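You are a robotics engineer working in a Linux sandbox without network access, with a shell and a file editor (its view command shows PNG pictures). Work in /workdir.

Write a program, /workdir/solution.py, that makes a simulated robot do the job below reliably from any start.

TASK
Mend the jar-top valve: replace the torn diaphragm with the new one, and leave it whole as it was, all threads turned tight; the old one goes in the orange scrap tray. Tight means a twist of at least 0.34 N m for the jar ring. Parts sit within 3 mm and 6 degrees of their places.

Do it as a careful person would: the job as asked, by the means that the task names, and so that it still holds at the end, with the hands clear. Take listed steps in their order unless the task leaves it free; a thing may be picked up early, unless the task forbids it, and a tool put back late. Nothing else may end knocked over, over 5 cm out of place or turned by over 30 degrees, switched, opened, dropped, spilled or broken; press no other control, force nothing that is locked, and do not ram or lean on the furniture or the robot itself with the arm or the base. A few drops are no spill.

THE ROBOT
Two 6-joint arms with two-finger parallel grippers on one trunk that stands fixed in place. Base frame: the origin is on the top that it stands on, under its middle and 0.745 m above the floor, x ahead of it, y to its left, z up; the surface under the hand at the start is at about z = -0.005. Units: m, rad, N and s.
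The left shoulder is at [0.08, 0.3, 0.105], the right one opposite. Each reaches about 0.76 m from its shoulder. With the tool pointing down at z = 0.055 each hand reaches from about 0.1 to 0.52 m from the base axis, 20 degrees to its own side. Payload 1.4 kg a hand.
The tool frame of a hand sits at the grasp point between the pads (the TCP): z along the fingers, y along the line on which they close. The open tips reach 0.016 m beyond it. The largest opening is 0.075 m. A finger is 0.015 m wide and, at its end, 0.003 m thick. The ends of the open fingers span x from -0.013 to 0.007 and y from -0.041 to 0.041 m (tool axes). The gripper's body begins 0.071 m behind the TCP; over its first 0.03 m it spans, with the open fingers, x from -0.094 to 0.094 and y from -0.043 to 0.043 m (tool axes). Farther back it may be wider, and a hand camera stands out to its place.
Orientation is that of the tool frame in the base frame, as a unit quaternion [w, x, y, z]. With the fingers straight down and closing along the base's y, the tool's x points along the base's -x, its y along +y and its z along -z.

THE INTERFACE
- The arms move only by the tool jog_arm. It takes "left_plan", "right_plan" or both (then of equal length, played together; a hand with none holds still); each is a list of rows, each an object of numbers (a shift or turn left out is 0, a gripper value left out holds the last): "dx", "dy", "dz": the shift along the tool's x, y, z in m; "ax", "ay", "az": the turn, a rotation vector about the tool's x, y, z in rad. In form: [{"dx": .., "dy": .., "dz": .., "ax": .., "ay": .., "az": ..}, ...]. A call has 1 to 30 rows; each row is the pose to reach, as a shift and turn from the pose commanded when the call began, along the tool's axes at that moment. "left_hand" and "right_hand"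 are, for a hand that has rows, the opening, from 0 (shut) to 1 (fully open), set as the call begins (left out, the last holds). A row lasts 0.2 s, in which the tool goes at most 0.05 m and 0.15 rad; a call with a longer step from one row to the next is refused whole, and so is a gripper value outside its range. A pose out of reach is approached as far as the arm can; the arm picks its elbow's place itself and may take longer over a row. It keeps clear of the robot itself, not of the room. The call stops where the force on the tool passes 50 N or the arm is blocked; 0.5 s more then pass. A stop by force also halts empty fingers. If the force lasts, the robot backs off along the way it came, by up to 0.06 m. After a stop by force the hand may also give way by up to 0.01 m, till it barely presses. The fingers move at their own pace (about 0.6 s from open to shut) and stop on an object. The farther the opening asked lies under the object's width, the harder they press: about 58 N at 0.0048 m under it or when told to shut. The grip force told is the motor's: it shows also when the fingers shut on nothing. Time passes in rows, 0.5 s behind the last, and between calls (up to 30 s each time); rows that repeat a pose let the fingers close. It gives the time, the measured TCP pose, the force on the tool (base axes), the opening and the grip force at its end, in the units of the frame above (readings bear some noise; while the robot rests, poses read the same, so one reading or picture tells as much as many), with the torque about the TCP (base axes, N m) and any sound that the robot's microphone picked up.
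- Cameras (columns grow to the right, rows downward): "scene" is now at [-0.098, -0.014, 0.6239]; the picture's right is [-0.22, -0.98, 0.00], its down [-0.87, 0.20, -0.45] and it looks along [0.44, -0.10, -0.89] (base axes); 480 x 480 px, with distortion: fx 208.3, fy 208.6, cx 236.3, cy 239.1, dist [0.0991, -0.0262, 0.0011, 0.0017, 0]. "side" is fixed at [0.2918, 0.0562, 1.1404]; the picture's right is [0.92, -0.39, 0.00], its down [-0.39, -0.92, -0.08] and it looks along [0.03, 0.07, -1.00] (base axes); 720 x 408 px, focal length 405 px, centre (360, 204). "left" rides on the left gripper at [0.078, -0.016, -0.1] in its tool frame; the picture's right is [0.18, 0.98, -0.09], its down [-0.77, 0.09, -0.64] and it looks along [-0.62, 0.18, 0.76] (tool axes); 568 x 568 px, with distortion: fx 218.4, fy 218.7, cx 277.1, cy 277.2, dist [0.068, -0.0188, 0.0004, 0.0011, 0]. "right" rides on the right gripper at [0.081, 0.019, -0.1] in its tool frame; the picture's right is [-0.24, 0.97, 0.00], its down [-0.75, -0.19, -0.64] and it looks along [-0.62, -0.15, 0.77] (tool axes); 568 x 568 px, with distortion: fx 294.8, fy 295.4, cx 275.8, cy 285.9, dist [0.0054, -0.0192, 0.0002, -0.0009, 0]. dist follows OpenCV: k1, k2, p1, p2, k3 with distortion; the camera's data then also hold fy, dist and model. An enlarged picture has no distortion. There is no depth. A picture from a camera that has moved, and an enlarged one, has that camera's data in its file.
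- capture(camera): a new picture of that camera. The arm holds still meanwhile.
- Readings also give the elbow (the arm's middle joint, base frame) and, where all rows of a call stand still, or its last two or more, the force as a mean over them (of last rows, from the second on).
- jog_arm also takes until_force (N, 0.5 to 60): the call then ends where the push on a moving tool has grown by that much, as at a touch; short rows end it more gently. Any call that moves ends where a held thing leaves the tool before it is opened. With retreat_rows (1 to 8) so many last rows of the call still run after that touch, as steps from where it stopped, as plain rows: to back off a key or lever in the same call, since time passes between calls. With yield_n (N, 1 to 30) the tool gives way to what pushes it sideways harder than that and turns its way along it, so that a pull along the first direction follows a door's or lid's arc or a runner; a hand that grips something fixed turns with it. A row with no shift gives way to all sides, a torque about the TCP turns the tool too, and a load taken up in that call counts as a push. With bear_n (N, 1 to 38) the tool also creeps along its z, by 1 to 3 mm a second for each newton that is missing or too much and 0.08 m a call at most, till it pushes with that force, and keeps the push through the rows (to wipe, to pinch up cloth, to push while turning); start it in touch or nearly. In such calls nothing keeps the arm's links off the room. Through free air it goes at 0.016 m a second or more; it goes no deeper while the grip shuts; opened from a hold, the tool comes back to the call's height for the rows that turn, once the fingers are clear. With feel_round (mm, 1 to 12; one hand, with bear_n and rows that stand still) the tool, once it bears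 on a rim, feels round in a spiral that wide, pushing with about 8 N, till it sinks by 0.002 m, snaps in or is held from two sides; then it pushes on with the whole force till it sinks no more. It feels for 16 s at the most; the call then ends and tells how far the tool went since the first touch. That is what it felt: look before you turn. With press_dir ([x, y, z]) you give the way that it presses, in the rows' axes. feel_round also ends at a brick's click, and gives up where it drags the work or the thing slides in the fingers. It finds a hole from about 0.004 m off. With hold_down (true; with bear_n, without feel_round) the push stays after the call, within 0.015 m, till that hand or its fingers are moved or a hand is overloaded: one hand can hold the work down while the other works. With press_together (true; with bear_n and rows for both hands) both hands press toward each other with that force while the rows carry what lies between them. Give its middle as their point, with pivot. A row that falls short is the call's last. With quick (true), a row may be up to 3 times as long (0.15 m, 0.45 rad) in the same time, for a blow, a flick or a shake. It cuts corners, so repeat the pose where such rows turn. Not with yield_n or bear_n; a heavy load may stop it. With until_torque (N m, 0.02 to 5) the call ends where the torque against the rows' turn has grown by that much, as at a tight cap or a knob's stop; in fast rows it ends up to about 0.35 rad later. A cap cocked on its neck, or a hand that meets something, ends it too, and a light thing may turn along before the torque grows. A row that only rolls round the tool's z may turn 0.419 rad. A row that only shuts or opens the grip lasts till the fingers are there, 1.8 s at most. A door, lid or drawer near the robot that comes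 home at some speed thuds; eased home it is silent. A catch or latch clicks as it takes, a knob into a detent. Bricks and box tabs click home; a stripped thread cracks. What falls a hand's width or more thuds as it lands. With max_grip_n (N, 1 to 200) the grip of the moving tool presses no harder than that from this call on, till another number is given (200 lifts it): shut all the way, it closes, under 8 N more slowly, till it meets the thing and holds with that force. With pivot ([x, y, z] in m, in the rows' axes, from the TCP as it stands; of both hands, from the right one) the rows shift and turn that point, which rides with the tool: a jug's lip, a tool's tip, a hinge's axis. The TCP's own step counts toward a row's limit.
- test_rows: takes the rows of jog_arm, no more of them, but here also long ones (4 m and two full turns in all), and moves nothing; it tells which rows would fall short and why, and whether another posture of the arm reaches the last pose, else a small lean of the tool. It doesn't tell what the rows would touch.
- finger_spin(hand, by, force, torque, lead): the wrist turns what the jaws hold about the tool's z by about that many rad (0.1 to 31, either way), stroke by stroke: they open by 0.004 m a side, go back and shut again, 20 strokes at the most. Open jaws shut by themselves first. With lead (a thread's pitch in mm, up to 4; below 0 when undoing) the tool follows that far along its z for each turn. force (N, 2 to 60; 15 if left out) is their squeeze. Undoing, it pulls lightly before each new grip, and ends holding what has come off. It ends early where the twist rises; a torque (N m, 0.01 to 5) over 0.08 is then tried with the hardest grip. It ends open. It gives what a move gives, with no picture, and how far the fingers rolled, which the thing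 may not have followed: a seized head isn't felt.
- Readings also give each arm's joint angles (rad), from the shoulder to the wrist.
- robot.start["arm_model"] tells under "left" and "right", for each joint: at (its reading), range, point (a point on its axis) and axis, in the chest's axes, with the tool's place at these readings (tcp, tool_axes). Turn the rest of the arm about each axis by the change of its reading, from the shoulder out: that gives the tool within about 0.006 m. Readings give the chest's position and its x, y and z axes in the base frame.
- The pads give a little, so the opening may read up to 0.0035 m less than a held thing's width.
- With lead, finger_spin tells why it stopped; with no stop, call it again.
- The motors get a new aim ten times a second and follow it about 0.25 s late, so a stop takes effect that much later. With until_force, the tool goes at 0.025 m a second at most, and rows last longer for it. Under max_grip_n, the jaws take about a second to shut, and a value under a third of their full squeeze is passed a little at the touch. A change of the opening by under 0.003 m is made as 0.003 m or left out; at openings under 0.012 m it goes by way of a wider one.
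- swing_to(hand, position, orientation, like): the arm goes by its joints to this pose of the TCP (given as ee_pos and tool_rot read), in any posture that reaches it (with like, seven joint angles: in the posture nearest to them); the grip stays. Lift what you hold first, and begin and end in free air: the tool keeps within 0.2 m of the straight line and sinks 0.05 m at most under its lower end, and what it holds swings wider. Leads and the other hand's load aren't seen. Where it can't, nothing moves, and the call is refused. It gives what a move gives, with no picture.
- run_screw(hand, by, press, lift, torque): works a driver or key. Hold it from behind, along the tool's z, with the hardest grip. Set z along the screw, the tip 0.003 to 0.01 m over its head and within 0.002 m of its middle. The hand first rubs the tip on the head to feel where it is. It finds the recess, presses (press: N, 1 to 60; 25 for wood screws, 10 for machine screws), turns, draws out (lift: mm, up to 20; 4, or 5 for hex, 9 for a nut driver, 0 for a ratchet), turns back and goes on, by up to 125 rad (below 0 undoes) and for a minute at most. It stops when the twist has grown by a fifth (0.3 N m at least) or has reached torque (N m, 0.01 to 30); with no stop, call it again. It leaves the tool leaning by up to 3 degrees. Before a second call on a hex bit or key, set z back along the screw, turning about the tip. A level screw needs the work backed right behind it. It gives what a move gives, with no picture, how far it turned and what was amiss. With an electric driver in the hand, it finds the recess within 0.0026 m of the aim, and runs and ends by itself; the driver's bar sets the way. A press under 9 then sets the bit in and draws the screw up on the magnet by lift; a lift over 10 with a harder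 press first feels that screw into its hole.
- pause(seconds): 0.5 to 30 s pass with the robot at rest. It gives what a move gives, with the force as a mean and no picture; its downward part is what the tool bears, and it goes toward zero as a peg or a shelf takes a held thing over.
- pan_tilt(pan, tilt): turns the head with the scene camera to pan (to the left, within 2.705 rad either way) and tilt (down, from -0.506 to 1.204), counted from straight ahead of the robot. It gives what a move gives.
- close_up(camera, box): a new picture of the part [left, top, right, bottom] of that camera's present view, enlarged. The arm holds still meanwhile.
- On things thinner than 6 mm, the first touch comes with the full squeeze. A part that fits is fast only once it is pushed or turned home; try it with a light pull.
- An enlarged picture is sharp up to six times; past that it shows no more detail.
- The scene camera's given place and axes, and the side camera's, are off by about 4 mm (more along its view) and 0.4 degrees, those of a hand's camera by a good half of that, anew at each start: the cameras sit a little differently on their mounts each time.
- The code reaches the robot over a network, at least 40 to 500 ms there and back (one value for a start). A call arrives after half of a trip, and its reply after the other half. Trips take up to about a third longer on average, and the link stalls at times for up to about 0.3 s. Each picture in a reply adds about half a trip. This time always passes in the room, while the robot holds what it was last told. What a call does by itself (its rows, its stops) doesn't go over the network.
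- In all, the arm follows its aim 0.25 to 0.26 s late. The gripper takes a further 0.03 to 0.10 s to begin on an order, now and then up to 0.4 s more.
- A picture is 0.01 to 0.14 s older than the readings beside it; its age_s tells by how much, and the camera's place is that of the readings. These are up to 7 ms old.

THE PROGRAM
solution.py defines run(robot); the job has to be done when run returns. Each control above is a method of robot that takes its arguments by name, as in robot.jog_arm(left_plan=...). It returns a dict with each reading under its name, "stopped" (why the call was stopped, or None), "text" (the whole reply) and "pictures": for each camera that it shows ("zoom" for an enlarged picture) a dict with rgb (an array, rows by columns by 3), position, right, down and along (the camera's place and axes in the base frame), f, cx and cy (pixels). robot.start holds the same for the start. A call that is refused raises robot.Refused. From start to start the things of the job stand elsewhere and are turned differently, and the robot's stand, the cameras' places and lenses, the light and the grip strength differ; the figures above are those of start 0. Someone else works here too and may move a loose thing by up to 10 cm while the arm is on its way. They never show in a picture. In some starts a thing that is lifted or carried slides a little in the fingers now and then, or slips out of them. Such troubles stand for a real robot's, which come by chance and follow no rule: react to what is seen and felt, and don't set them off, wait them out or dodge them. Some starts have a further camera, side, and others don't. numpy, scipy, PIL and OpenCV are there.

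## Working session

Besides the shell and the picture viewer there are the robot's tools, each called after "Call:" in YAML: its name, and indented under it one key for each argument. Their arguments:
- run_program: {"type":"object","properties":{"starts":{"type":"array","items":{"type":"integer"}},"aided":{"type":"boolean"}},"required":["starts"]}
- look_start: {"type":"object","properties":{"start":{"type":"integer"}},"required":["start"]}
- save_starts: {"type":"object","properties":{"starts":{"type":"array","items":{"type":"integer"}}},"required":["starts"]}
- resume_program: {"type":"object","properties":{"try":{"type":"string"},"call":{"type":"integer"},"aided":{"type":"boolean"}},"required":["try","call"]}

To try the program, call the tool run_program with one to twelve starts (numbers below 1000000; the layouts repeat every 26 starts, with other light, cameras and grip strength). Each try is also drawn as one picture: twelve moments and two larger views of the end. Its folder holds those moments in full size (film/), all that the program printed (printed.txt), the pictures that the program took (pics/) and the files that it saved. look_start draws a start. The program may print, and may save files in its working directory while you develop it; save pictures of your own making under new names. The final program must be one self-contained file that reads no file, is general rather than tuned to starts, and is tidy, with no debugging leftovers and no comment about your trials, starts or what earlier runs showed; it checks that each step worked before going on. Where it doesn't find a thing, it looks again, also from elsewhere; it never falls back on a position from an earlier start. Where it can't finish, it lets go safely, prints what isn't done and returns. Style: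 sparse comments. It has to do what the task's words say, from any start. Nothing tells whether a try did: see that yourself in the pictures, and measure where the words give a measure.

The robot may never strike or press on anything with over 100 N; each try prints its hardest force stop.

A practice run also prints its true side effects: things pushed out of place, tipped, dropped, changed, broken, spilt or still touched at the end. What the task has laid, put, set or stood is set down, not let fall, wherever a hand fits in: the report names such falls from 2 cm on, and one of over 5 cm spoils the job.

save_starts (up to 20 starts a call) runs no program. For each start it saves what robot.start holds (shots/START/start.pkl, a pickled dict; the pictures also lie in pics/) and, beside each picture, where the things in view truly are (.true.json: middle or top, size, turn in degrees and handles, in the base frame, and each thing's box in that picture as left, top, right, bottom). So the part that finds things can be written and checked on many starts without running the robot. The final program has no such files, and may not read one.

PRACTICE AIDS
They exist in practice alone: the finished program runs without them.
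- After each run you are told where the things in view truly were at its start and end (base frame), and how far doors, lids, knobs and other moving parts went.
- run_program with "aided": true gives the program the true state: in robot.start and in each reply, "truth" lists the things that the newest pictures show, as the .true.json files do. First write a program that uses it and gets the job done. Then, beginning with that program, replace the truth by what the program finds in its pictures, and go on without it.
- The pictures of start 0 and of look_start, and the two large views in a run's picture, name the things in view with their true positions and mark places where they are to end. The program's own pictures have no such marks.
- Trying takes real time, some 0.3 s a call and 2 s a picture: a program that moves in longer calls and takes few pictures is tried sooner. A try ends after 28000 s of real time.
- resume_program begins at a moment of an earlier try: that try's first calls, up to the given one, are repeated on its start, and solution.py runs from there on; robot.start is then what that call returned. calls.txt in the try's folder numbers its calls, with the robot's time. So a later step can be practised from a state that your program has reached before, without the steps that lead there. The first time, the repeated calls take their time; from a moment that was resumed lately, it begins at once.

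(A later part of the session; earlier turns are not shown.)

```bash
cd /workdir && cat src/f_bench.py src/g_plan.py
```

```text
# ---------------------------------------------------------------- what is on the bench

# All poses are counted as if the bench lay at this height; the arms are calibrated to that.
BENCH = -0.005
CELL = 0.004
GRID = np.stack(np.meshgrid(np.arange(-0.25, 1.0, CELL), np.arange(-0.8, 0.8, CELL), BENCH, indexing="ij"), -1)[:, :, 0]
TRAY_WALL, TRAY_FLOOR = 0.029, 0.004
# How well a lost part has to fit to be worth a try, and to end the search.
LIKELY, SURE = 0.28, 0.44


def slab(outline, height):
    """The hull over an outline, from the bench up."""
    return np.vstack([outline * [1, 1, 0] + UP * (BENCH + z) for z in (-0.01, height)])


def inset(corners, by):
    return corners + by * unit(corners.mean(0) - corners)


def mast(foot, pole):
    return [slab(circle(foot, 0), 0.048), np.vstack([circle(pole, 0), circle(pole, 0.4) - [0.06, 0, 0]])]


def best_places(layers, yaws, count):
    """The poses on the bench that collect most from layers of (map, box in the pose's frame, weight)."""
    offsets = np.dstack(np.meshgrid(*[np.arange(-75, 76) * CELL] * 2, indexing="ij"))
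    scores = []
    for yaw in yaws:
        x, y = np.moveaxis(offsets @ rz(yaw)[:2, :2], -1, 0)
        score = 0
        for layer, (x0, x1, y0, y1), weight in layers:
            box = np.float32((abs(x) >= x0) & (abs(x) < x1) & (y >= y0) & (y < y1))
            score = score + weight * cv2.filter2D(np.float32(layer), -1, box / box.sum())
        scores.append(score)
    best, places = np.max(scores, 0), []
    for _ in range(count):
        cell = np.unravel_index(best.argmax(), best.shape)
        places.append(pose(rz(yaws[np.argmax([score[cell] for score in scores])]), GRID[cell]))
        best[norm(GRID - GRID[cell]) < 0.06] = -np.inf
    return places


def patches(mask, least):
    """The pixels (u, v) of each connected patch of at least that area, largest first."""
    labels, _ = ndimage.label(mask)
    areas = np.bincount(labels.ravel())
    return [np.argwhere(labels == i)[:, ::-1] for i in np.argsort(-areas) if i and areas[i] >= least]


class Obstacles:
    """Convex hulls, for telling how far balls keep from them."""

    def __init__(self, hulls):
        faces = [np.unique(ConvexHull(X).equations.round(4), axis=0) for X in hulls]
        self.faces, self.firsts = np.vstack(faces), np.cumsum([0] + [len(f) for f in faces[:-1]])

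    def room(self, balls):
        heights = balls[:, :3] @ self.faces[:, :3].T + self.faces[:, 3]
        return (np.maximum.reduceat(heights, self.firsts, 1).min(1) - balls[:, 3]).min()


class Bench:
    """Where everything is, as last seen. A part is seated in the valve, loose, or else not known."""

    def __init__(self, link, arms):
        self.link, self.arms = link, arms
        self.valve = self.tray = self.leaflet = self.bare = None
        self.seated, self.loose, self.touches = [TORN, SPRING, BONNET, RING], {}, []
        self.stands = mast(0.054, 0.031)
        for arm in arms:
            self.stands += [slab(rectangle(-0.045, 0.045, -0.106, 0.106, 0) + arm.base, 0.026),
                            slab(circle(0.05, 0) + arm.base, 0.16)]

    def in_valve(self, part, height=None):
        lift = (part.seat if height is None else height) * self.valve.scale
        return Thing(part.shape, self.valve.T @ pose(p=lift * UP), self.valve.scale)

    def height(self, thing):
        return self.valve.local(thing.point(0))[2]

    def in_mouth(self, point):
        return norm((point - self.valve.middle)[:2]) < 0.028

    def in_place(self, part):
        thing, seat = self.loose[part], self.in_valve(part)
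        return norm(thing.middle - seat.middle) < 0.0024 and lean(inv(seat.T) @ thing.T) < 0.02 + 0.08 * part.play

    def thing(self, part):
        return self.in_valve(part) if part in self.seated else self.loose.get(part)

    def forget(self, part):
        self.seated = [other for other in self.seated if other is not part]
        self.loose.pop(part, None)

    def things(self, but=()):
        """The valve and the parts, leaving out these parts; FIXTURE leaves out the valve with all in it."""
        parts = list(self.loose) if FIXTURE in but else self.seated + list(self.loose)
        return [self.valve] * (FIXTURE not in but) + [self.thing(part) for part in parts if part not in but]

    def obstacles(self, but):
        hulls = self.stands + [self.leaflet]
        for thing in self.things(but):
            hulls += thing.hulls() if thing is self.valve else [np.vstack(thing.hulls())]
        if self.tray is not None:
            inner = inset(self.tray, 0.008)
            hulls += [slab(np.vstack([self.tray[[i - 1, i]], inner[[i - 1, i]]]), TRAY_WALL) for i in range(4)]
        hulls += [np.vstack(arm.hulls()) for arm in self.arms if arm not in but]
        return Obstacles(hulls)

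    def scene(self, point=None, radius=None):
        view = self.link.capture("scene") if point is None else self.link.close_up("scene", point, radius)
        view.hidden = view.fill(self.stands + [hull for arm in self.arms for hull in arm.hulls()])
        return view

    def survey(self):
        """Find the bare bench, the leaflet and the valve in a picture of the whole scene."""
        view = self.scene()
        uv = view.project(GRID)
        warmth = sample(view.tint(), uv)
        level = np.percentile(warmth[norm(GRID - [0.2, 0, 0]) < 0.2], 35)
        covered = np.where(view.inside(uv), np.clip((warmth - level - 0.08) / 0.12, 0, 1), 1)
        self.bare = ~ndimage.binary_opening(covered > 0.7, disc(1))
        grey = np.log(sample(view.rgb.mean(2), uv) + 20)
        printed = np.minimum(abs(grey - cv2.GaussianBlur(grey, (0, 0), 3)) / 0.1, 1) * (sample(view.hidden, uv) < 0.5)
        self.find_leaflet(covered, printed)
        plate = [(covered, (0, 0.09, -0.04, 0.04), 1), (covered, (0, 0.09, -0.07, -0.05), -0.35),
                 (covered, (0.11, 0.13, -0.04, 0.04), -0.35), (covered, (0.04, 0.1, 0.055, 0.075), -0.3),
                 (printed, (0, 0.09, -0.04, 0.04), 0.5)]
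        for T in best_places(plate, np.radians(np.arange(-180, 0, 7.5)), 4):
            if self.find_valve(T):
                return True
        return False

    def find_leaflet(self, covered, printed):
        """The leaflet stands on its front edge and leans back by 30 degrees."""
        sheet = [(covered, (0, 0.18, 0, 0.03), 1), (covered, (0, 0.18, -0.025, 0), -1),
                 (covered, (0.24, 0.28, -0.01, 0.03), -0.3), (printed * covered, (0, 0.18, 0.05, 0.28), 1.5)]
        T = best_places(sheet, np.radians(np.arange(-150, -29, 3)), 1)[0]
        along = np.arange(-0.3, 0.3, CELL)
        cells = (apply(T, along[:, None] * [1, 0, 0] + [0, 0.016, 0]) - GRID[0, 0])[:, 1::-1] / CELL
        free = along[sample(covered, cells) < 0.5]
        left, right = free[free < -0.15].max(initial=-0.3) - 0.005, free[free > 0.15].min(initial=0.3) + 0.005
        self.leaflet = apply(T, [[x, y, z] for x in (left, right) for y, z in ((-0.012, 0), (0.155, 0.3), (0.22, 0))])

    def find_valve(self, T):
        view = self.scene(T[:3, 3] + 0.04 * UP, 0.15)
        fits = []
        for turn, scale in product((0, np.pi), (0.96 * MM, 1.04 * MM)):
            self.valve = Thing(FIXTURE, T @ pose(rz(turn)), scale)
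            fits.append(locate(view, self.valve, 0.012, 0.015, 0.005, self.things()[1:], spin=0.07))
        valve, found = max(fits, key=quality)
        ratio = (BENCH - view.eye[2]) / (valve.T[2, 3] - view.eye[2])
        yaw = np.arctan2(valve.T[1, 0], valve.T[0, 0])
        self.valve = Thing(FIXTURE, pose(rz(yaw), view.eye + ratio * (valve.T[:3, 3] - view.eye)), ratio * valve.scale)
        return found > 0.35

    def warmer(self, view):
        """How much warmer than the bare bench each pixel is."""
        X = GRID[self.bare][::7]
        uv = view.project(X[view.depth(X) > 0.05])
        uv = uv[view.shows(uv)]
        warmth = view.tint()
        return warmth - np.percentile(sample(warmth, uv) if len(uv) else warmth, 40)

    def find_tray(self, view):
        """Take the tray's rim from the orange patch in view."""
        orange = (self.warmer(view) > 0.85) & ~view.hidden & ~view.fill([self.leaflet])
        if orange.sum() < 50:
            return False
        yellow = np.log((view.rgb[..., GREEN] + 12) / (view.rgb[..., BLUE] + 12))
        orange &= yellow > np.median(yellow[orange]) - 0.25
        for uv in patches(ndimage.binary_opening(orange, disc(1)), 50)[:3]:
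            box = cv2.minAreaRect(np.float32(view.at_height(uv, BENCH + 0.8 * TRAY_WALL)[:, :2]))
            if 0.06 < min(box[1]) and max(box[1]) < 0.17:
                self.tray = np.c_[cv2.boxPoints(box), np.full(4, BENCH)]
                return True
        return False

    def floor(self, point):
        """The height of the flat thing under point; of the bench, as it was felt near there."""
        if (abs(self.valve.local(point)[:2]) < FIXTURE.corners[2, :2]).all():
            return BENCH + FIXTURE.thickness * self.valve.scale
        if self.depth_in_tray(point) > 0:
            return BENCH + TRAY_FLOOR
        weights = [1 / (0.01 + norm((touch - point)[:2])) ** 3 for touch in self.touches]
        return np.average([BENCH] + [touch[2] for touch in self.touches], weights=[0.12 ** -3] + weights)

    def depth_in_tray(self, point):
        return cv2.pointPolygonTest(np.float32(self.tray[:, :2] / MM), tuple(point[:2] / MM), True) * MM

    def strays(self, view, part):
        """Points where view shows something unexplained of about the part's size, the largest first."""
        warmth = self.warmer(view)
        metre = view.f[0] / view.depth(view.at_height([view.width / 2, view.height / 2], BENCH))
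        known = view.fill([hull for thing in self.things([part]) for hull in thing.hulls()], 0.003 * metre)
        if part is NEW:
            odd = (warmth > 0.6) & (view.tint(RED, GREEN) > 0.32)
        else:
            odd = (warmth > 0.13) & ~known & ~view.hidden
        odd &= ~view.fill([slab(self.tray, TRAY_WALL)], 0.003 * metre) & ~view.fill([self.leaflet])
        tray = view.fill([inset(self.tray, 0.012) + TRAY_WALL * UP]) & ~known & ~view.hidden
        if tray.any():
            yellow = view.tint(GREEN, BLUE)
            odd |= tray & (yellow < np.median(yellow[tray]) - 0.35)
        size = np.hypot(part.shape.radius, part.shape.top / 2) * self.valve.scale
        for uv in patches(ndimage.binary_closing(odd, disc(0.003 * metre + 1)), 0.25 * (size * metre) ** 2):
            centre, radius = cv2.minEnclosingCircle(np.float32(uv))
            point = view.at_height(centre, BENCH + 0.012)
            if 0.4 < radius * view.depth(point) / view.f[0] / size < 1.8 and unit(view.eye - point)[2] > 0.45:
                yield point

    def identify(self, view, part, point):
        """The part in the way of lying that fits view best near point, and how well."""
        fits, others, uv = [], self.things([part]), view.project(point)
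        for tilts in (part.rests, range(15, 180, 30)):
            guesses = []
            for tilt in np.radians(tilts):
                for yaw in np.linspace(0, 2 * np.pi, int(1.5 + 11 * np.sin(tilt)), endpoint=False):
                    thing = self.lying(part, rz(yaw) @ rexp([0, tilt, 0]), point)
                    thing = thing.at(moved(thing.T, view.at_height(uv, thing.middle[2]) - thing.middle))
                    guess = locate(view, thing, 0.009, 0.004, 0.15, others, roughly=True)
                    guesses.append(judged(view, guess, others, 8))
            for thing, _ in sorted(guesses, key=quality)[-4:]:
                fits.append(judged(view, locate(view, thing, 0.002, 0.0018, 0.08, others), others, 3))
            if max(map(quality, fits)) > SURE:
                break
        return max(fits, key=quality)

    def lying(self, part, R, point):
        """The part, turned by R, resting with its middle over point."""
        thing = Thing(part.shape, pose(R), self.valve.scale)
        floor = self.in_valve(part, part.rest).T[2, 3] if self.in_mouth(point) else self.floor(point)
        return thing.at(pose(R, np.r_[(point - thing.middle)[:2], floor - thing.heights().min()]))

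    def spots(self, part, arms, ends, count):
        """Bare places for the part, in the open and in easy reach of arms, the nearest to ends first."""
        free = self.bare & (norm(GRID - self.tray.mean(0)) > 0.075)
        for other, thing in self.loose.items():
            if other is not part:
                free &= norm((GRID - thing.middle)[..., :2]) > thing.size + 0.012
        X = GRID[ndimage.distance_transform_edt(free) * CELL > part.shape.radius * MM + 0.024]
        faces = ConvexHull(self.leaflet).equations
        reach = norm(X[:, None] - [arm.base for arm in arms])
        cramped = np.c_[0.17 - norm(X), 0.1 - (X @ faces[:, :3].T + faces[:, 3]).max(1), 0.19 - reach, reach - 0.43]
        X = X[np.argsort(norm(X[:, None] - ends).mean(1) + 3 * np.maximum(cramped, 0).sum(1))]
        spots = []
        while len(X) and len(spots) < count:
            spots.append(X[0])
            X = X[norm(X - X[0]) > 0.04]
        return spots


# ---------------------------------------------------------------- choosing poses and ways

HEADINGS = np.radians(np.arange(0, 360, 15))
PITCHES = (0, -0.2, 0.2, -0.4, 0.4, -0.6, 0.6, -0.75, 0.75)
# The robot keeps clear of its mast by the poses that it reads, not by the true ones.
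KEEP_OUT = Obstacles(mast(0.055, 0.034))


def pointing(point, R, floor):
    """The tool's pose with these axes that has the middle of the pads at point, or as low as the floor lets it."""
    T = pose(R, point - R @ PAD)
    return moved(T, UP * max(floor + 0.002 - apply(T, FINGER[2:4])[:, 2].min(), 0))


class Planner:
    """Judges poses of one arm, opened to width, among obstacles. load is a thing in the tool's frame."""

    def __init__(self, bench, arm, width, but=(), load=None):
        self.arm, self.width, self.obstacles = arm, width, bench.obstacles([arm, *but])
        self.load = np.zeros((0, 3)) if load is None else np.vstack(load.hulls())[::2]

    def room(self, T):
        """How far hand and load keep from the obstacles, and from the bench."""
        own = self.arm.balls(T, self.width)
        balls = np.vstack([own, np.c_[apply(T, self.load), np.zeros(len(self.load))]])
        room = min(self.obstacles.room(balls), self.arm.own_room(own))
        if norm(T[:2, 3]) < 0.25:
            read = self.arm.as_read(T)
            room = min(room, KEEP_OUT.room(self.arm.balls(read, self.width)))
        return room, (balls[:, 2] - balls[:, 3]).min() - BENCH

    def cost(self, T, least_room=0.0):
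        """Low for an easy posture with room round it, infinite where the hand cannot come down to T."""
        above = moved(T, 0.012 * UP)
        if not (self.arm.reaches(T, 0.03) and self.arm.reaches(above, 0.03)):
            return np.inf
        room, height = self.room(T)
        room = min(room, self.room(moved(T, 0.04 * UP))[0])
        if room < least_room or height < 0:
            return np.inf
        q = self.arm.joints(above)[1]
        strains = [0.03 - room, 0.2 - self.arm.chain.room(q), norm((T[:3, 3] - self.arm.base)[:2]) - 0.42]
        return 0.3 * q[5] ** 2 + np.maximum(strains, 0) @ [60, 6, 40]

    def ranked(self, poses, extra=lambda T: 0):
        costs = [(self.cost(T) + extra(T), T) for T in poses]
        return sorted((pair for pair in costs if np.isfinite(pair[0])), key=lambda pair: pair[0])

    def polar(self, T):
        azimuth = self.arm.azimuth(T[:3, 3])
        return np.r_[norm((T[:3, 3] - self.arm.base)[:2]), azimuth, rlog(rz(-azimuth) @ T[:3, :3] @ DOWN)]

    def unpolar(self, c, z):
        return pose(rz(c[1]) @ rexp(c[2:]) @ DOWN, self.arm.base + rz(c[1]) @ [c[0], 0, z])

    def lowest(self, c, floor, margin):
        """The lowest height at which the hand can pass with these polar coordinates."""
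        z = floor - self.room(self.unpolar(c, 0))[1]
        while z < 0.24:
            T = self.arm.eased(self.unpolar(c, z))
            room = self.room(T)[0]
            if room > margin:
                return z if self.arm.reaches(T, 0) else np.inf
            z += max(margin - room, 0.008)
        return np.inf

    def route(self, goal, floor):
        """Poses from the arm's aim to goal that keep floor above the bench and rise over what is in the way."""
        start = self.arm.aim
        a, b = self.polar(start), self.polar(goal)
        detours = [np.r_[radius, p[1], q[2:]] for radius in (a[0], b[0], 0.165) for p in (a, b) for q in (a, b)]
        for margin, via in product((0.008, 0.0, -0.008), [(a + b) / 2] + detours):
            legs = [np.linspace(p, q, int(norm((q - p) * [60, 22, 8, 8, 8])) + 2) for p, q in ((a, via), (via, b))]
            way = np.vstack([legs[0][:-1], legs[1]])
            heights = []
            for c in way:
                heights.append(self.lowest(c, floor, margin))
                if heights[-1] == np.inf:
                    break
            else:
                heights[0], heights[-1] = max(heights[0], start[2, 3]), max(heights[-1], goal[2, 3])
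                apart = abs(np.subtract.outer(*[np.arange(len(way))] * 2))
                heights = (heights - 0.015 * np.maximum(apart - 2, 0)).max(1)
                corners = [start] + [self.unpolar(c, z) for c, z in zip(way, heights)] + [goal]
                poses = []
                for i, (A, B) in enumerate(zip(corners, corners[1:])):
                    poses += between(A, B, 0.02, 0.13) + [B] * 2 * (i in (0, len(way) - 1))
                return [self.arm.eased(T) for T in poses]
        raise Trouble(f"there is no free way for the {self.arm.side} arm")
```

```bash
cd /workdir && cat src/h_job.py
```

```text
# ---------------------------------------------------------------- the job

ASIDE, TRAY, VALVE = "out of the valve", "into the scrap tray", "into the valve"
STEPS = [(RING, ASIDE), (BONNET, ASIDE), (SPRING, ASIDE), (TORN, TRAY),
         (NEW, VALVE), (SPRING, VALVE), (BONNET, VALVE), (RING, VALVE)]
LEAD = 0.003 / (2 * np.pi)
# The ring needs 0.34 N m; the wrist reads its own friction too.
TWIST = 0.65


class Job:
    def __init__(self, robot):
        self.link = Link(robot)
        self.arms = [Arm(self.link, side) for side in ("left", "right")]
        self.bench = Bench(self.link, self.arms)
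        self.arm = None
        self.load = self.width = None
        self.finds, self.failed = [], []

    # ------------------------------------------------------------ getting ready

    def prepare(self):
        for arm in self.arms:
            high = arm.eased(moved(arm.aim, 0.025 * UP))
            arm.go(between(arm.aim, high, 0.02, 0.1) + [high] + between(high, self.parking(arm), 0.03, 0.1), width=OPEN)
        self.link.call("pan_tilt", pan=0.0, tilt=1.0)
        if not self.bench.survey():
            raise Trouble("the valve is not to be seen")
        self.arms.sort(key=lambda arm: norm(arm.base - self.bench.valve.middle))
        self.find_tray()
        self.find(NEW)

    def parking(self, arm, azimuth=0.4):
        R = rz(azimuth * np.sign(arm.base[1]))
        return arm.eased(pose(R @ DOWN, arm.base + R @ [0.19, 0, 0.15]))

    def park(self, arm, azimuth=0.4):
        goal = self.parking(arm, azimuth)
        if norm(gap(arm.aim, goal)[0]) > 0.03:
            arm.go(Planner(self.bench, arm, arm.width).route(goal, 0.08))

    def use(self, arm):
        if self.arm not in (arm, None):
            self.park(self.arm)
        self.arm = arm
        if not arm.calibrated:
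            self.calibrate()

    def travel(self, goal, width=None, but=()):
        planner = Planner(self.bench, self.arm, max(width or 0, self.arm.width), but, self.load)
        self.arm.go(planner.route(goal, 0.06 if self.load is None else 0.032), width=width)

    def face(self, point, roll, least=0.0):
        """Point the open hand at point from a little way off, rolled so and slanting by at least so much."""
        arm, planner = self.arm, Planner(self.bench, self.arm, OPEN)
        for slant in np.arange(least, 1.1, 0.1):
            R = rz(arm.azimuth(point)) @ rexp([0, -slant, 0]) @ rz(roll) @ DOWN
            for distance in (0.125, 0.15 + 0.1 * slant):
                goal = pose(R, point - R[:, 2] * distance)
                if arm.reaches(goal) and planner.room(goal)[0] > 0.02:
                    self.travel(goal, OPEN)
                    return True
        return False

    def calibrate(self):
        """Find the arm's errors from pictures of the valve; the first arm also finds the valve's size."""
        arm, bench = self.arm, self.bench
        if not arm.find_mount():
            raise Trouble(f"the {arm.side} camera does not show its fingers")
        valve, sights = bench.valve, []
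        free_size = 0.0 if any(other.calibrated for other in self.arms) else 0.012
        spread = np.array([0.015, 0.012, 0.012, 0.045, 0.04, 0.04, 0.02, 0.02, 0.02, free_size])

        def misfit(x):
            misses = [gap(valve.T, arm.true(reading, (x * spread)[:9]) @ arm.mount
                          @ pose(seen[:3, :3], seen[:3, 3] * (1 + x[9] * free_size))) for reading, seen in sights]
            return np.r_[(np.array(misses) / [[0.0006], [0.003]]).ravel(), x]

        x = np.zeros(10)
        for roll, least in ((0, 0.0), (0.9, 0.0), (-0.9, 0.0), (0, 0.4), (0.3, 0.7)):
            if not self.face(valve.middle, roll, least):
                continue
            view = arm.look()
            doubt = (0.003, 0.003, 0.01) if sights else (0.012, 0.008, 0.05)
            seen, found = locate(view, valve, *doubt, bench.things()[1:], spin=doubt[2])
            if found > 0.35:
                sights.append((arm.reading, inv(view.T) @ seen.T))
                x = least_squares(misfit, x).x
                arm.correct((x * spread)[:9])
        if len(sights) < 2:
            raise Trouble(f"the {arm.side} camera does not find the valve")
        bench.valve = Thing(FIXTURE, valve.T, valve.scale * (1 + x[9] * free_size))
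        for thing in bench.loose.values():
            thing.scale = bench.valve.scale
        arm.calibrated = True

    # ------------------------------------------------------------ looking

    def scenes(self):
        """Pictures of the whole bench, with the arms out of the way in one place after another."""
        for azimuth in (0.4, 1.0, -0.5):
            for arm in self.arms:
                self.park(arm, azimuth)
            yield self.bench.scene()

    def find_tray(self):
        if not any(self.bench.find_tray(view) for view in self.scenes()):
            raise Trouble("the scrap tray is not to be seen")

    def sights(self, part):
        """Enlarged pictures of the places where a lost part may lie, each with its place."""
        bench = self.bench

        def by_hand(points):
            return ((self.arm.look(point, 0.06), point) for point in points)

        if self.arm is not None:
            yield from by_hand(bench.strays(self.arm.look(), part))
        for whole, roll in zip(self.scenes(), (0, 1.8, -1.8)):
            for view in (whole, bench.scene(bench.valve.middle, 0.17)):
                yield from ((bench.scene(point, 0.06), point) for point in bench.strays(view, part))
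            self.use(self.arms[0])
            if self.face(bench.valve.middle, roll):
                yield from by_hand([bench.in_valve(part, part.rest).middle, *bench.strays(self.arm.look(), part)])
        yield from by_hand(bench.valve.world(list(product(range(-75, 76, 30), (-33, 33), [18]))))

    def find(self, part):
        """Look until the part is surely seen, else take the best sight; a place found before counts for less."""
        best = None, LIKELY
        for view, point in self.sights(part):
            thing, found = self.bench.identify(view, part, point)
            found -= 0.05 * sum(norm(thing.middle - place) < 0.015 for place in self.finds)
            best = max(best, (thing, found), key=quality)
            if found > SURE:
                break
        if best[0] is None:
            raise Trouble(f"the {part.name} is not to be seen")
        self.bench.loose[part] = best[0]
        self.finds.append(best[0].middle)

    @property
    def held(self):
        return self.load.at(self.arm.tool @ self.load.T)

    def see_valve(self):
        others = self.bench.things()[1:] + ([] if self.load is None else [self.held])
        valve, found = locate(self.arm.look(), self.bench.valve, 0.0015, 0.0015, 0.005, others, spin=0.005)
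        if found < 0.3:
            raise Trouble("the valve's plate is not where it should be")
        self.bench.valve = valve

    def see_load(self, part, slid=0.003):
        """Find how the part sits in the fingers; it may have slid or swung since it was last seen."""
        self.check_grip(part)
        view, others = self.arm.look(self.held.middle, self.held.size + 0.01), self.bench.things()
        still, swung = (locate(view, self.held, 0.002, slid, tilt, others) for tilt in (0.015, 0.2))
        held, found = swung if swung[1] > still[1] + 0.04 else still
        if found < part.enough:
            raise Trouble(f"the {part.name} is not seen in the fingers")
        self.load = held.at(inv(self.arm.tool) @ held.T)

    def see_part(self, part, doubt):
        """Look for the part where it should lie, and forget its place if it is not there."""
        thing = self.bench.thing(part)
        self.bench.forget(part)
        view, others = self.arm.look(thing.middle, thing.size + 3 * doubt + 0.004), self.bench.things()
        still, tipped = (locate(view, thing, doubt, max(doubt / 3, 0.0018), tilt, others) for tilt in (0.015, 0.25))
        thing, found = tipped if tipped[1] > still[1] + 0.04 else still
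        if found < part.enough:
            raise Trouble(f"the {part.name} is not where it was")
        self.bench.loose[part] = thing

    def see_tray(self):
        view = self.arm.look()
        view.hidden |= view.fill(self.held.hulls(), 4)
        if not self.bench.find_tray(view):
            raise Trouble("the scrap tray is not where it was")

    # ------------------------------------------------------------ planning

    def opening(self, width):
        return min(width * self.bench.valve.scale + (0.02 if width > 20 else 0.013), OPEN)

    def grasps(self, part, pitch):
        """Tool poses that close across the part's axis, leaning by pitch about the line on which they close."""
        thing = self.bench.thing(part)
        axis, point = thing.T[:3, 2], thing.point(part.grip(thing)[0])
        for angle in HEADINGS + np.arctan2(axis[1], axis[0]):
            across = rz(angle)[:, 1]
            if abs(across @ axis) < 0.15:
                R = rexp(swing(across, unit(across - axis * (across @ axis)))) @ rz(angle) @ DOWN @ rexp([0, pitch, 0])
                yield pointing(point, R, self.bench.floor(point))

    def settings(self, planner, part, load, R, place, tilt):
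        """Ranked tool poses that put the load, whose axes are R now, into the valve or down at place, tilted so."""
        if place is VALVE:
            goal = load.at(pose(tilted(R, 0), self.bench.in_valve(part).point(0)))
        else:
            goal = self.bench.lying(part, tilted(R, tilt), self.bench.tray.mean(0) if place is TRAY else place)
        poses = [about(goal.middle, angle * UP) @ goal.T @ inv(load.T) for angle in HEADINGS]
        if part in (BONNET, SPRING) and lean(R) < 0.6:
            # These go back turned as they were.
            return planner.ranked(poses, lambda T: 5 * norm(gap(T, poses[0])[1]))
        # A lying part is set upright most easily when its top points at the arm.
        away = unit(goal.middle - planner.arm.base) * (tilt > 1.2)
        return planner.ranked(poses, lambda T: norm(away) + (T @ load.T)[:3, 2] @ away)

    def ends(self, part, goal, arm):
        """Where and how tilted the arm might put the part next: (what is then left to do, place, tilt)."""
        bench = self.bench
        thing, tray = bench.thing(part), bench.tray.mean(0)
        if goal is not ASIDE:
            yield 0, goal, lean(thing.T) * (goal is TRAY and lean(thing.T) > 1.2)
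        last = tray if goal is TRAY else bench.valve.middle
        arms = [arm, min(self.arms, key=lambda other: norm(other.base - last))]
        spots = bench.spots(part, arms, [thing.middle, last], 8)
        for tilt in np.radians(part.frees):
            for rank, spot in enumerate(spots):
                if tilt < lean(thing.T) + (0.15 if norm((spot - thing.middle)[:2]) > 0.05 else -0.5):
                    yield 3 * (goal is not ASIDE) + 3 * tilt + 0.15 * rank, spot, tilt

    def failures(self, grasp):
        return sum(norm(shift) < 0.01 and norm(turn) < 0.45 for shift, turn in (gap(T, grasp) for T in self.failed))

    def refuge(self, part):
        """A spot and a tilt at which the hand can put its load down."""
        planner = Planner(self.bench, self.arm, self.opening(self.width), [part])
        for tilt, spot in product(np.radians(part.frees), self.bench.spots(part, [self.arm], [self.held.middle], 12)):
            if self.settings(planner, part, self.load, self.held.T[:3, :3], spot, tilt):
                return spot, tilt
        raise Trouble(f"there is no place for the {part.name}")

    def plan(self, part, goal, arms):
        """The cheapest next move for the part, if there is one: arm, grasp, place and tilt."""
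        bench, best = self.bench, (np.inf,)
        thing = bench.thing(part)
        width = self.opening(part.grip(thing)[1])
        for arm in arms:
            outside, inside = (Planner(bench, arm, width, but + self.arms) for but in ([part], [part, FIXTURE]))
            ends = list(self.ends(part, goal, arm))
            taking = inside if self.in_mouth(part) else outside
            for pitch in PITCHES:
                grasps = taking.ranked(self.grasps(part, pitch), self.failures)
                for cost, grasp in grasps[:2] + grasps[3::3]:
                    cost += 2 * abs(pitch) + 0.8 * (arm is not self.arms[0])
                    load = thing.at(inv(grasp) @ thing.T)
                    for rest, place, tilt in ends:
                        if cost + rest < best[0] and (place is not VALVE or lean(load.T) > np.pi - 0.3):
                            planner = inside if place is VALVE else outside
                            for more, _ in self.settings(planner, part, load, thing.T[:3, :3], place, tilt)[:1]:
                                if cost + rest + more < best[0]:
                                    best = cost + rest + more, arm, grasp, place, tilt
        return best[1:]

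    def plan_pinch(self, part):
        """Any way at all to take the part between the fingers: arm, grasp and opening."""
        thing, options = self.bench.thing(part), []
        for arm in self.arms:
            planner = Planner(self.bench, arm, OPEN, [part] + self.arms)
            for angle, pitch in product(HEADINGS, PITCHES):
                R = rz(angle) @ DOWN @ rexp([0, pitch, 0])
                across = (np.vstack(thing.hulls()) - thing.middle) @ R[:, 1]
                point = thing.middle + R[:, 1] * (across.max() + across.min()) / 2
                grasp, planner.width = pointing(point, R, self.bench.floor(point)), min(np.ptp(across) + 0.009, OPEN)
                cost = min(planner.cost(grasp), planner.cost(grasp, -0.012) + 5)
                options.append((cost + 2 * abs(pitch) + self.failures(grasp), arm, grasp, planner.width))
        best = min(options, key=lambda option: option[0])
        if best[0] == np.inf:
            raise Trouble(f"no hand gets at the {part.name} where it lies")
        return best[1:]

    # ------------------------------------------------------------ handling

    def bring(self, part, goal):
        """Move the part until it is seen where it belongs, starting afresh after each trouble."""
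        self.failed = []
        for _ in range(20):
            if self.bench.thing(part) is None:
                self.find(part)
            if self.arrived(part, goal):
                return
            planned = self.plan(part, goal, self.arms)
            arm, grasp, *more = planned or self.plan_pinch(part)
            try:
                self.use(arm)
                place, tilt = self.pick(part, goal) if planned else self.pinch(part, grasp, *more)
                if place is VALVE:
                    self.insert(part)
                else:
                    self.set_down(part, place, tilt)
            except Trouble:
                self.failed.append(grasp)
                self.recover(part)
                if len(self.failed) > 8:
                    raise
        raise Trouble(f"the {part.name} does not get {goal}")

    def recover(self, part):
        """Put down what is still held, and get the hand clear."""
        arm = self.arm
        try:
            if self.load is not None and self.holds(part):
                self.rise(self.clearance(part, self.held))
                return self.set_down(part, *self.refuge(part))
        except Trouble:
            self.bench.forget(part)
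        if self.load is not None and self.holds(part):
            height = self.held.heights().min() - self.bench.floor(self.held.middle)
            arm.follow(between(arm.aim, moved(arm.aim, -height * UP), 0.005, 0.1), until_force=10)
        self.load = None
        arm.open(arm.width + 0.012)
        arm.follow([arm.eased(T) for T in between(arm.aim, moved(arm.aim, 0.04 * UP), 0.008, 0.1)])

    def in_mouth(self, part):
        return self.bench.in_mouth(self.bench.thing(part).middle)

    def arrived(self, part, goal):
        if goal is VALVE:
            return part in self.bench.seated
        if goal is TRAY:
            return self.bench.depth_in_tray(self.bench.thing(part).middle) > 0.02
        return not self.in_mouth(part)

    def hover(self, thing, grasp, width):
        """Bring the open hand over the grasp, clear of the thing; tells by how much."""
        above = thing.heights().max() - apply(grasp, PAD)[2] + 0.022
        self.travel(self.arm.eased(moved(grasp, above * UP)), width)
        return above

    def approach(self, part, goal):
        """Come over the part and look at it, until it is seen where the grasp was planned for."""
        bench = self.bench
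        for _ in range(3):
            thing = bench.thing(part)
            planned = self.plan(part, goal, [self.arm])
            if not planned:
                raise Trouble(f"the hand does not get at the {part.name}")
            _, grasp, place, tilt = planned
            above = self.hover(thing, grasp, self.opening(part.grip(thing)[1]))
            if part in bench.seated:
                self.see_valve()
            else:
                self.see_part(part, 0.008)
            now = bench.thing(part)
            if norm(now.middle - thing.middle) < 0.008 and norm(swing(thing.T[:3, 2], now.T[:3, 2])) < 0.07:
                break
        return thing, grasp, above, place, tilt

    def pick(self, part, goal):
        arm, bench = self.arm, self.bench
        thing, grasp, above, place, tilt = self.approach(part, goal)
        height, self.width = part.grip(thing)

        def over(rise):
            return arm.eased(moved(grasp, bench.thing(part).point(height) - thing.point(height) + rise * UP))

        arm.settle(over(above - 0.01), 0.001)
        arm.settle(over(0), 0.001)
        if self.in_mouth(part):
            self.see_valve()
        self.see_part(part, 0.002)
        arm.settle(over(0), 0.0007)
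        if part is RING and self.in_mouth(part) and lean(bench.thing(part).T) < 0.1:
            self.unscrew()
        else:
            arm.grip(part.force)
            self.load = thing.at(inv(arm.tool) @ bench.thing(part).T)
            self.load.T[1, 3] -= self.load.point(height)[1]
        bench.forget(part)
        self.see_load(part, 0.001)
        self.rise(self.clearance(part, self.held))
        self.check_grip(part)
        return place, tilt

    def pinch(self, part, grasp, width):
        """Lift the part out of a tight corner, to be put down in the open as it lies."""
        arm, bench = self.arm, self.bench
        before = bench.thing(part)
        self.hover(before, grasp, width)
        self.see_part(part, 0.008)
        thing = bench.thing(part)
        arm.settle(moved(grasp, thing.middle - before.middle), 0.001)
        arm.grip(part.force)
        bench.forget(part)
        self.load, self.width = thing.at(inv(arm.tool) @ thing.T), max(arm.width / thing.scale, 8)
        self.rise(0.016)
        self.check_grip(part)
        return bench.spots(part, [arm], [thing.middle, bench.valve.middle], 1)[0], lean(thing.T)

    def clearance(self, part, thing):
        """How far the part has to rise before it may go sideways."""
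        x, y, z = self.bench.valve.local(thing.point(0))
        return max(part.clear + 8 - z, 5) * self.bench.valve.scale if np.hypot(x, y) < 30 else 0.016

    def holds(self, part):
        return -0.0045 < self.arm.width - self.width * self.bench.valve.scale < 0.003

    def check_grip(self, part):
        if not self.holds(part):
            raise Trouble(f"the fingers do not hold the {part.name}")

    def rise(self, height):
        pivot = PAD if self.load is None else self.load.middle
        poses = between(self.arm.aim, moved(self.arm.aim, height * UP), 0.006, 0.1)
        self.arm.go([self.arm.eased(T, pivot) for T in poses])

    def release(self):
        self.arm.open(self.opening(self.width))
        self.load = None

    def setting(self, part, place, tilt):
        planner = Planner(self.bench, self.arm, self.opening(self.width), [part] + [FIXTURE] * (place is VALVE))
        for more in (0, 0.1, 0.2):
            for _, T in self.settings(planner, part, self.load, self.held.T[:3, :3], place, tilt + more):
                return T
        raise Trouble(f"the hand cannot put the {part.name} down as it holds it")

    def set_down(self, part, place, tilt):
        arm, bench = self.arm, self.bench
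        if place is TRAY:
            self.travel(arm.eased(moved(self.setting(part, place, tilt), 0.045 * UP)))
            self.see_tray()
        goal = self.setting(part, place, tilt)
        lying = self.load.at(goal @ self.load.T)
        self.travel(moved(goal, 0.014 * UP))
        self.see_load(part)
        lying = bench.lying(part, tilted(self.held.T[:3, :3], lean(lying.T)), lying.middle)
        goal = lying.T @ inv(self.load.T)
        arm.settle(moved(goal, 0.007 * UP), 0.001)
        arm.move(moved(goal, -0.004 * UP), 0.003)
        if place is not TRAY:
            bench.touches.append(self.held.middle - UP * (lying.middle[2] - bench.floor(lying.middle)))
        arm.move(goal)
        rest = min(np.radians(part.rests), key=lambda rest: abs(rest - tilt + 0.01))
        bench.loose[part] = bench.lying(part, tilted(lying.T[:3, :3], rest), self.held.middle)
        self.release()
        self.rise(0.03)
        self.see_part(part, 0.003)

    def holding_at(self, part, height, R):
        """The tool's pose that holds the load on the valve's axis at this height, with axes as near R as may be."""
        seat = self.bench.in_valve(part, height).T
        R = R @ self.load.T[:3, :3]
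        T = pose(rexp(swing(R[:, 2], seat[:3, 2])) @ R, seat[:3, 3]) @ inv(self.load.T)
        return self.arm.eased(T, self.load.middle)

    def align(self, part, height, R, within):
        for _ in range(4):
            self.arm.settle(self.holding_at(part, height, R), within * 0.7, 0.005)
            self.see_valve()
            self.see_load(part)
            if lean(self.load.T) < np.pi - 0.4:
                raise Trouble(f"the {part.name} has swung in the fingers")
            shift, turn = gap(self.arm.tool, self.holding_at(part, height, R))
            if norm(shift[:2]) < within and norm(turn) < 50 * within:
                return

    def insert(self, part):
        arm, bench = self.arm, self.bench
        R = self.setting(part, VALVE, 0)[:3, :3]
        self.travel(self.holding_at(part, part.clear + 12, R))
        for _ in range(4):
            self.align(part, part.clear + 8, R, 0.0015)
            self.align(part, part.gate + 3, R, part.play * MM)
            arm.move(self.holding_at(part, part.rest - 4, R), 0.002)
            self.see_valve()
            reached = bench.height(self.held)
            self.see_load(part)
            if max(reached, bench.height(self.held)) < part.rest + 2.5 and lean(self.held.T) < 0.16 * part.play:
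                break
            self.rise(0.012)
        else:
            raise Trouble(f"the {part.name} does not go home")
        if part is RING:
            self.screw_on()
        else:
            arm.move(moved(arm.aim, 0.003 * UP))
            self.release()
        bench.loose[part] = bench.in_valve(part)
        self.rise(0.03)
        self.see_valve()
        self.see_part(part, 0.002)
        if not bench.in_place(part):
            raise Trouble(f"the {part.name} does not sit right")
        bench.forget(part)
        bench.seated.append(part)

    # ------------------------------------------------------------ the thread

    def screwed(self, T, angle, rise=0.0):
        return moved(about(self.bench.valve.middle, angle * self.bench.valve.T[:3, 2]) @ T, rise * UP)

    def stroke_ends(self):
        """How far the hand on the ring may turn from where it is: clockwise (below zero) and the other way."""
        planner = Planner(self.bench, self.arm, OPEN, [FIXTURE, RING])
        ends = []
        for way in (-1, 1):
            angle = 0.0
            while abs(angle) < 1.6 and np.isfinite(planner.cost(self.screwed(self.arm.aim, angle + way * 0.1))):
                angle += way * 0.1
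            ends.append(angle)
        if ends[1] - ends[0] < 0.35:
            raise Trouble("the hand has no room to turn the jar ring")
        middle = np.clip(0, ends[0] + 0.9, ends[1] - 0.9)
        return max(ends[0], middle - 0.9), min(ends[1], middle + 0.9)

    def regrip(self, T):
        self.arm.open(OPEN)
        self.arm.settle(T, 0.001, turn=0.13)
        self.arm.grip(RING.force)
        self.check_grip(RING)

    def unscrew(self):
        """Turn the ring off stroke by stroke, pulling lightly, till it comes up with the hand."""
        arm, ring = self.arm, self.bench.thing(RING)
        start, (first, last), rise = arm.aim, self.stroke_ends(), 0.0
        for _ in range(int(16 / (last - first)) + 2):
            self.regrip(self.screwed(start, first, rise))
            low = arm.tool[2, 3]
            arm.go([self.screwed(start, a, rise + 0.005 + (a - first) * LEAD) for a in np.linspace(first, last, 18)])
            rise += (last - first) * LEAD
            arm.move(self.screwed(start, last, rise + 0.012))
            if arm.tool[2, 3] - low > 0.006:
                self.load = ring.at(inv(start) @ ring.T)
                return
            arm.move(self.screwed(start, last, rise + 0.002))
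        raise Trouble("the jar ring does not come off")

    def screw_on(self):
        """Turn the ring on stroke by stroke, pressing lightly, till it stands still under the twist."""
        arm, bench = self.arm, self.bench
        start, rise = self.holding_at(RING, RING.seat, arm.aim[:3, :3]), RING.thread * MM
        first, last = self.stroke_ends()
        self.load, bench.loose[RING] = None, self.held
        for _ in range(int(22 / (last - first)) + 3):
            tight = self.stroke(start, first, rise)
            arm.open(OPEN)
            self.see_valve()
            self.see_part(RING, 0.001)
            if tight:
                return
            rise = max(bench.height(bench.loose[RING]) - RING.seat, 0) * MM
            self.regrip(self.screwed(start, last, rise))
        raise Trouble("the jar ring does not get tight")

    def stroke(self, start, end, rise):
        """Turn the ring clockwise as far as end, near its seat in small steps. Tells whether it is tight."""
        arm = self.arm
        begin = gap(start, arm.aim)[1][2]

        def turned(angle):
            return self.screwed(start, angle, rise + (angle - begin) * LEAD - 0.003)

        runs_to = max(end, begin - (rise - 0.0007) / LEAD)
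        arm.follow([turned(angle) for angle in np.arange(begin, runs_to, -0.08)], until_torque=0.4)
        angle, twists = gap(start, arm.aim)[1][2], [0.0] * 20
        while angle > end + 0.08:
            angle -= 0.025 if twists[-1] > 0.3 else 0.07
            arm.go([turned(angle)] * 2)
            twists.append(arm.read("moment")[2])
            slipping = norm(gap(arm.aim, arm.tool)[0][:2]) > 0.004 or min(twists[-20:]) > 0.5
            if slipping or min(twists[-2:]) > TWIST - 0.15 and twists[-1] > TWIST:
                arm.go([turned(gap(start, arm.tool)[1][2] - 0.01)] * 2)
                return twists[-1] > 0.5
        return False

    # ------------------------------------------------------------ ending

    def retire(self):
        """Get the hands clear of the work."""
        for arm in self.arms:
            try:
                self.park(arm)
            except Trouble as trouble:
                print(f"The {arm.side} hand is not drawn back: {trouble}.")


def run(robot):
    job = Job(robot)
    steps = list(STEPS)
    try:
        job.prepare()
        while steps:
            job.bring(*steps[0])
            steps.pop(0)
    except Trouble as trouble:
        print(f"Stopped: {trouble}. Not done:", "; ".join(f"{part.name} {goal}" for part, goal in steps))
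    job.retire()
```

```bash
cd /workdir && ls dev && cat dev/build.sh dev/wrap.py dev/x_drop2.py dev/ed.py dev/sum.sh dev/span.sh; ls runs | tail -20; df -h . | tail -1
```

```text
base0.py
build.sh
cam0.py
drops.py
e1.py
e2.py
e3.py
e4.py
e5.py
e6.py
ed.py
ins.py
keep.py
lib.py
mont.py
off.py
replay.py
sf.py
shapefit.py
span.sh
sum.sh
t.py
t_id.py
t_neg.py
t_neg.sh
t_plan.py
wrap.py
x_drop.py
x_drop2.py
x_keep.py
x_torque.py
#!/bin/bash
cd /workdir; if [ "$1" = final ]; then cat src/*.py > solution.py; else cat src/*.py dev/wrap.py "$@" > solution.py; fi
python3 -m py_compile solution.py && python3 -m pyflakes solution.py 2>/dev/null | head; wc -l solution.py


# ======== development logging ========
import builtins, pickle, traceback, time, copy
_out = open('out.txt', 'w'); _calls = []; _fits = []; _state = {}
np.set_printoptions(precision=1, suppress=True, linewidth=200)
def log(*a): builtins.print(f'[{len(_calls)}]', *a, file=_out, flush=True)
def print(*a): log('PRINT', *a); builtins.print(*a)
_call = Link.call
def _logged_call(self, name, **kw):
    r = _call(self, name, **kw)
    _calls.append((name, {k: v for k, v in kw.items() if 'plan' not in k}, {k: v for k, v in r.items() if k not in ('pictures',)}))
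    if r.get('stopped') or r.get('heard') or 'out of reach' in r['text']: log('!!', name, r.get('stopped'), r.get('heard'), 'REACH' if 'out of reach' in r['text'] else '')
    for p in r['pictures'].values(): p['call'] = len(_calls); p['truth'] = r.get('truth')
    return r
Link.call = _logged_call
_vinit = View.__init__
def _view_init(self, p): _vinit(self, p); self.call = p.get('call', 0); self.truth = p.get('truth')
View.__init__ = _view_init
_NAMES = {id(FIXTURE): 'fix', id(TORN.shape): 'dia', id(RING.shape): 'ring', id(BONNET.shape): 'bonnet', id(SPRING.shape): 'spring'}
def _pk(t): return (_NAMES[id(t.shape)], t.T.copy(), t.scale)
_locate = locate
def locate(view, thing, a, b, c, others=(), **kw):
    t0 = time.time(); r = _locate(view, thing, a, b, c, others, **kw); who = [f.name for f in traceback.extract_stack()[:-1] if f.name[0] != '<'][-1]
    _fits.append((who, view.call, view.T.copy(), np.packbits(view.hidden), _pk(thing), (a, b, c), [_pk(t) for t in others], kw, _pk(r[0]), r[1]))
    if who not in ('identify', 'find_valve'):
        job = _state['job']; v = job.bench.valve; n = _NAMES[id(thing.shape)]; extra = ''
        if n != 'fix':
            extra = f' rel {(r[0].middle - v.T[:3, 3]) / MM} low {v.local(r[0].point(0))} lean {np.degrees(lean(r[0].T)):.1f}'
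            ts = [t for t in view.truth or [] if n in t['name'].replace('spring', 'spring' if n == 'spring' else '')]
            if ts and 'origin' in _state:
                es = [(r[0].middle - v.T[:3, 3] - (np.array(t['centre']) - _state['origin'])) / MM for t in ts]; i = np.argmin(norm(np.array(es)))
                extra += f' ERR {es[i]} tilt {ts[i].get("tilt")}'
        log(f'  fit#{len(_fits) - 1} {who} {n} q={r[1]:.2f} d {(r[0].middle - thing.middle) / MM} dt {np.degrees(norm(swing(thing.T[:3, 2], r[0].T[:3, 2]))):.1f}{extra}')
    return r
def _trace(cls, name, after=None):
    f = getattr(cls, name)
    def g(self, *a, **k):
        if cls is Job: _state['job'] = self
        if not after: log('>', name, *[getattr(x, 'name', getattr(x, 'side', x if isinstance(x, str) else np.array(x) / MM if np.shape(x) == (3,) else '')) for x in a])
        t0 = time.process_time()
        try: r = f(self, *a, **k)
        except Trouble as e:
            if not getattr(e, 'told', 0): log('TROUBLE in', name, e); e.told = 1
            raise
        if after: log('<', name, after(self, r, *a), f'({time.process_time() - t0:.1f}s)' if time.process_time() - t0 > 1 else '')
        return r
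    setattr(cls, name, g)
for _n in 'prepare bring pick set_down insert unscrew screw_on find find_tray use recover pinch'.split():
    if hasattr(Job, _n): _trace(Job, _n)
def _armstate(s, r=None, *a):
    d, w = gap(s.aim, s.tool)
    return f'{s.side[0]} at {s.tool[:3, 3] / MM} h {np.degrees(heading(s.tool)):.0f} lean {180 - np.degrees(lean(s.tool)):.0f} err {d / MM} {np.degrees(w)} F {np.array(s.read("force"))} Mz {s.read("moment")[2]} w {s.width / MM:.1f}'
_trace(Arm, 'follow', _armstate)
_trace(Job, 'calibrate', lambda s, r: f'{np.degrees(s.arm.errors[:6])} {s.arm.errors[6:] / MM} scale {s.bench.valve.scale / MM:.4f} true {_state.get("scale")}')
_trace(Job, 'plan', lambda s, r, *a: r and f'{r[0].side} h {np.degrees(heading(r[1])):.0f} lean {180 - np.degrees(lean(r[1])):.0f} {r[2] if isinstance(r[2], str) else r[2] / MM} {r[3:]}')
_trace(Bench, 'identify', lambda s, r, v, part, p: f'{part.name} {r[0].middle / MM} lean {np.degrees(lean(r[0].T)):.0f} q={r[1]:.2f}')
_run = run
def run(robot):
    t = {t['name']: t for t in robot.start.get('truth') or []}
    if 'leaflet' in t and 'valve bonnet' in t:
        z = t['leaflet']['foot_top_z'][0]; _state['origin'] = np.r_[t['valve bonnet']['centre'][:2], z]; _state['scale'] = round((t['valve bonnet']['foot_top_z'][1] - z) / .1107, 4)
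    try: _run(robot)
    except Exception: log('CRASH', traceback.format_exc()); raise
    finally: pickle.dump(dict(robot.start), open('start.pkl', 'wb')); log('END time', _calls[-1][2].get('time_s'), 'cpu', round(time.process_time())); pickle.dump((_calls, _fits), open('log.pkl', 'wb'))

_rng = np.random.default_rng()
_todo = {STEPS[i] for i in _rng.choice(8, 2, replace=False, p=np.array([2, 2, 2, 2, 4, 2, 2, 2]) / 18)}
_travel, _bring = Job.travel, Job.bring
def _b(self, part, goal): _state['step'] = (part, goal); return _bring(self, part, goal)
def _t(self, goal, width=None, but=()):
    if self.load is not None and _state['step'] in _todo:
        _todo.remove(_state['step']); arm = self.arm
        poses = Planner(self.bench, arm, arm.width, (), self.load).route(goal, 0.032)
        ok = [i for i, T in enumerate(poses[:-3]) if norm((T[:3, 3] - self.bench.valve.middle)[:2]) > 0.004 and T[2, 3] > 0.06 and i] or [2]
        n = _rng.choice(ok)
        arm.go(poses[:n]); arm.follow(poses[n:n + 4], width=min(arm.width + 0.02, OPEN)); arm.follow([arm.aim] * 4, width=0)
        log('TROUBLE DROPPED', _state['step'][0].name, _state['step'][1]); raise Trouble('left the tool')
    return _travel(self, goal, width, but)
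Job.travel, Job.bring = _t, _b
import glob
def sub(name,old,new,count=1):
    f=glob.glob(f'/workdir/src/{name}*')[0]; s=open(f).read()
    assert old in s, (name,old[:60])
    assert count!=1 or s.count(old)==1, ('many',name,old[:60])
    open(f,'w').write(s.replace(old,new))
def block(name,start,end,new):
    f=glob.glob(f'/workdir/src/{name}*')[0]; s=open(f).read()
    a=s.index(start); b=s.index(end,a+1) if end else len(s)
    open(f,'w').write(s[:a]+new+s[b:])
#!/bin/bash
# short digest of runs
for d in "$@"; do echo "== $d"; grep -h "TROUBLE\|CRASH\|Error\|PRINT\|!!\|identify\|END\|pinch" $d/out.txt | grep -v "torque grew\|None thud\|^\[[0-9]\] < identify\|in .* left the tool" | sed 's/< identify [a-z ]*/id /; s/\.[0-9]\b//g; s/  */ /g' | cut -c1-150 | awk '/ id /{n++; if(n>1 && $0!~/q=0.[4-9]/) {skip++; next}} !/ id /{n=0} {if(skip) printf "(+%d) ",skip; skip=0; print}'; done
#!/bin/bash
# span.sh rundir from to [pattern]
awk -v a=$2 -v b=$3 '{n=substr($1,2)+0} n>=a&&n<=b' $1/out.txt | grep -E "${4:-.}" | grep -v "see_valve\|> use" | sed 's/(np.float64(\([0-9.]\{3,4\}\)[0-9]*),)/\1/; s/ rel \[[^]]*\]//; s/  */ /g; s/\[ /[/g; s/ \]/]/g' | cut -c1-170
022_start12
022_start13
022_start14
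022_start15
022_start16
022_start17
022_start18
022_start19
022_start20
022_start21
022_start22
022_start23
023_start12
023_start13
023_start15
023_start16
023_start17
023_start19
023_start21
023_start22
/dev/vda        252G  4.7G   77G   6% /
```

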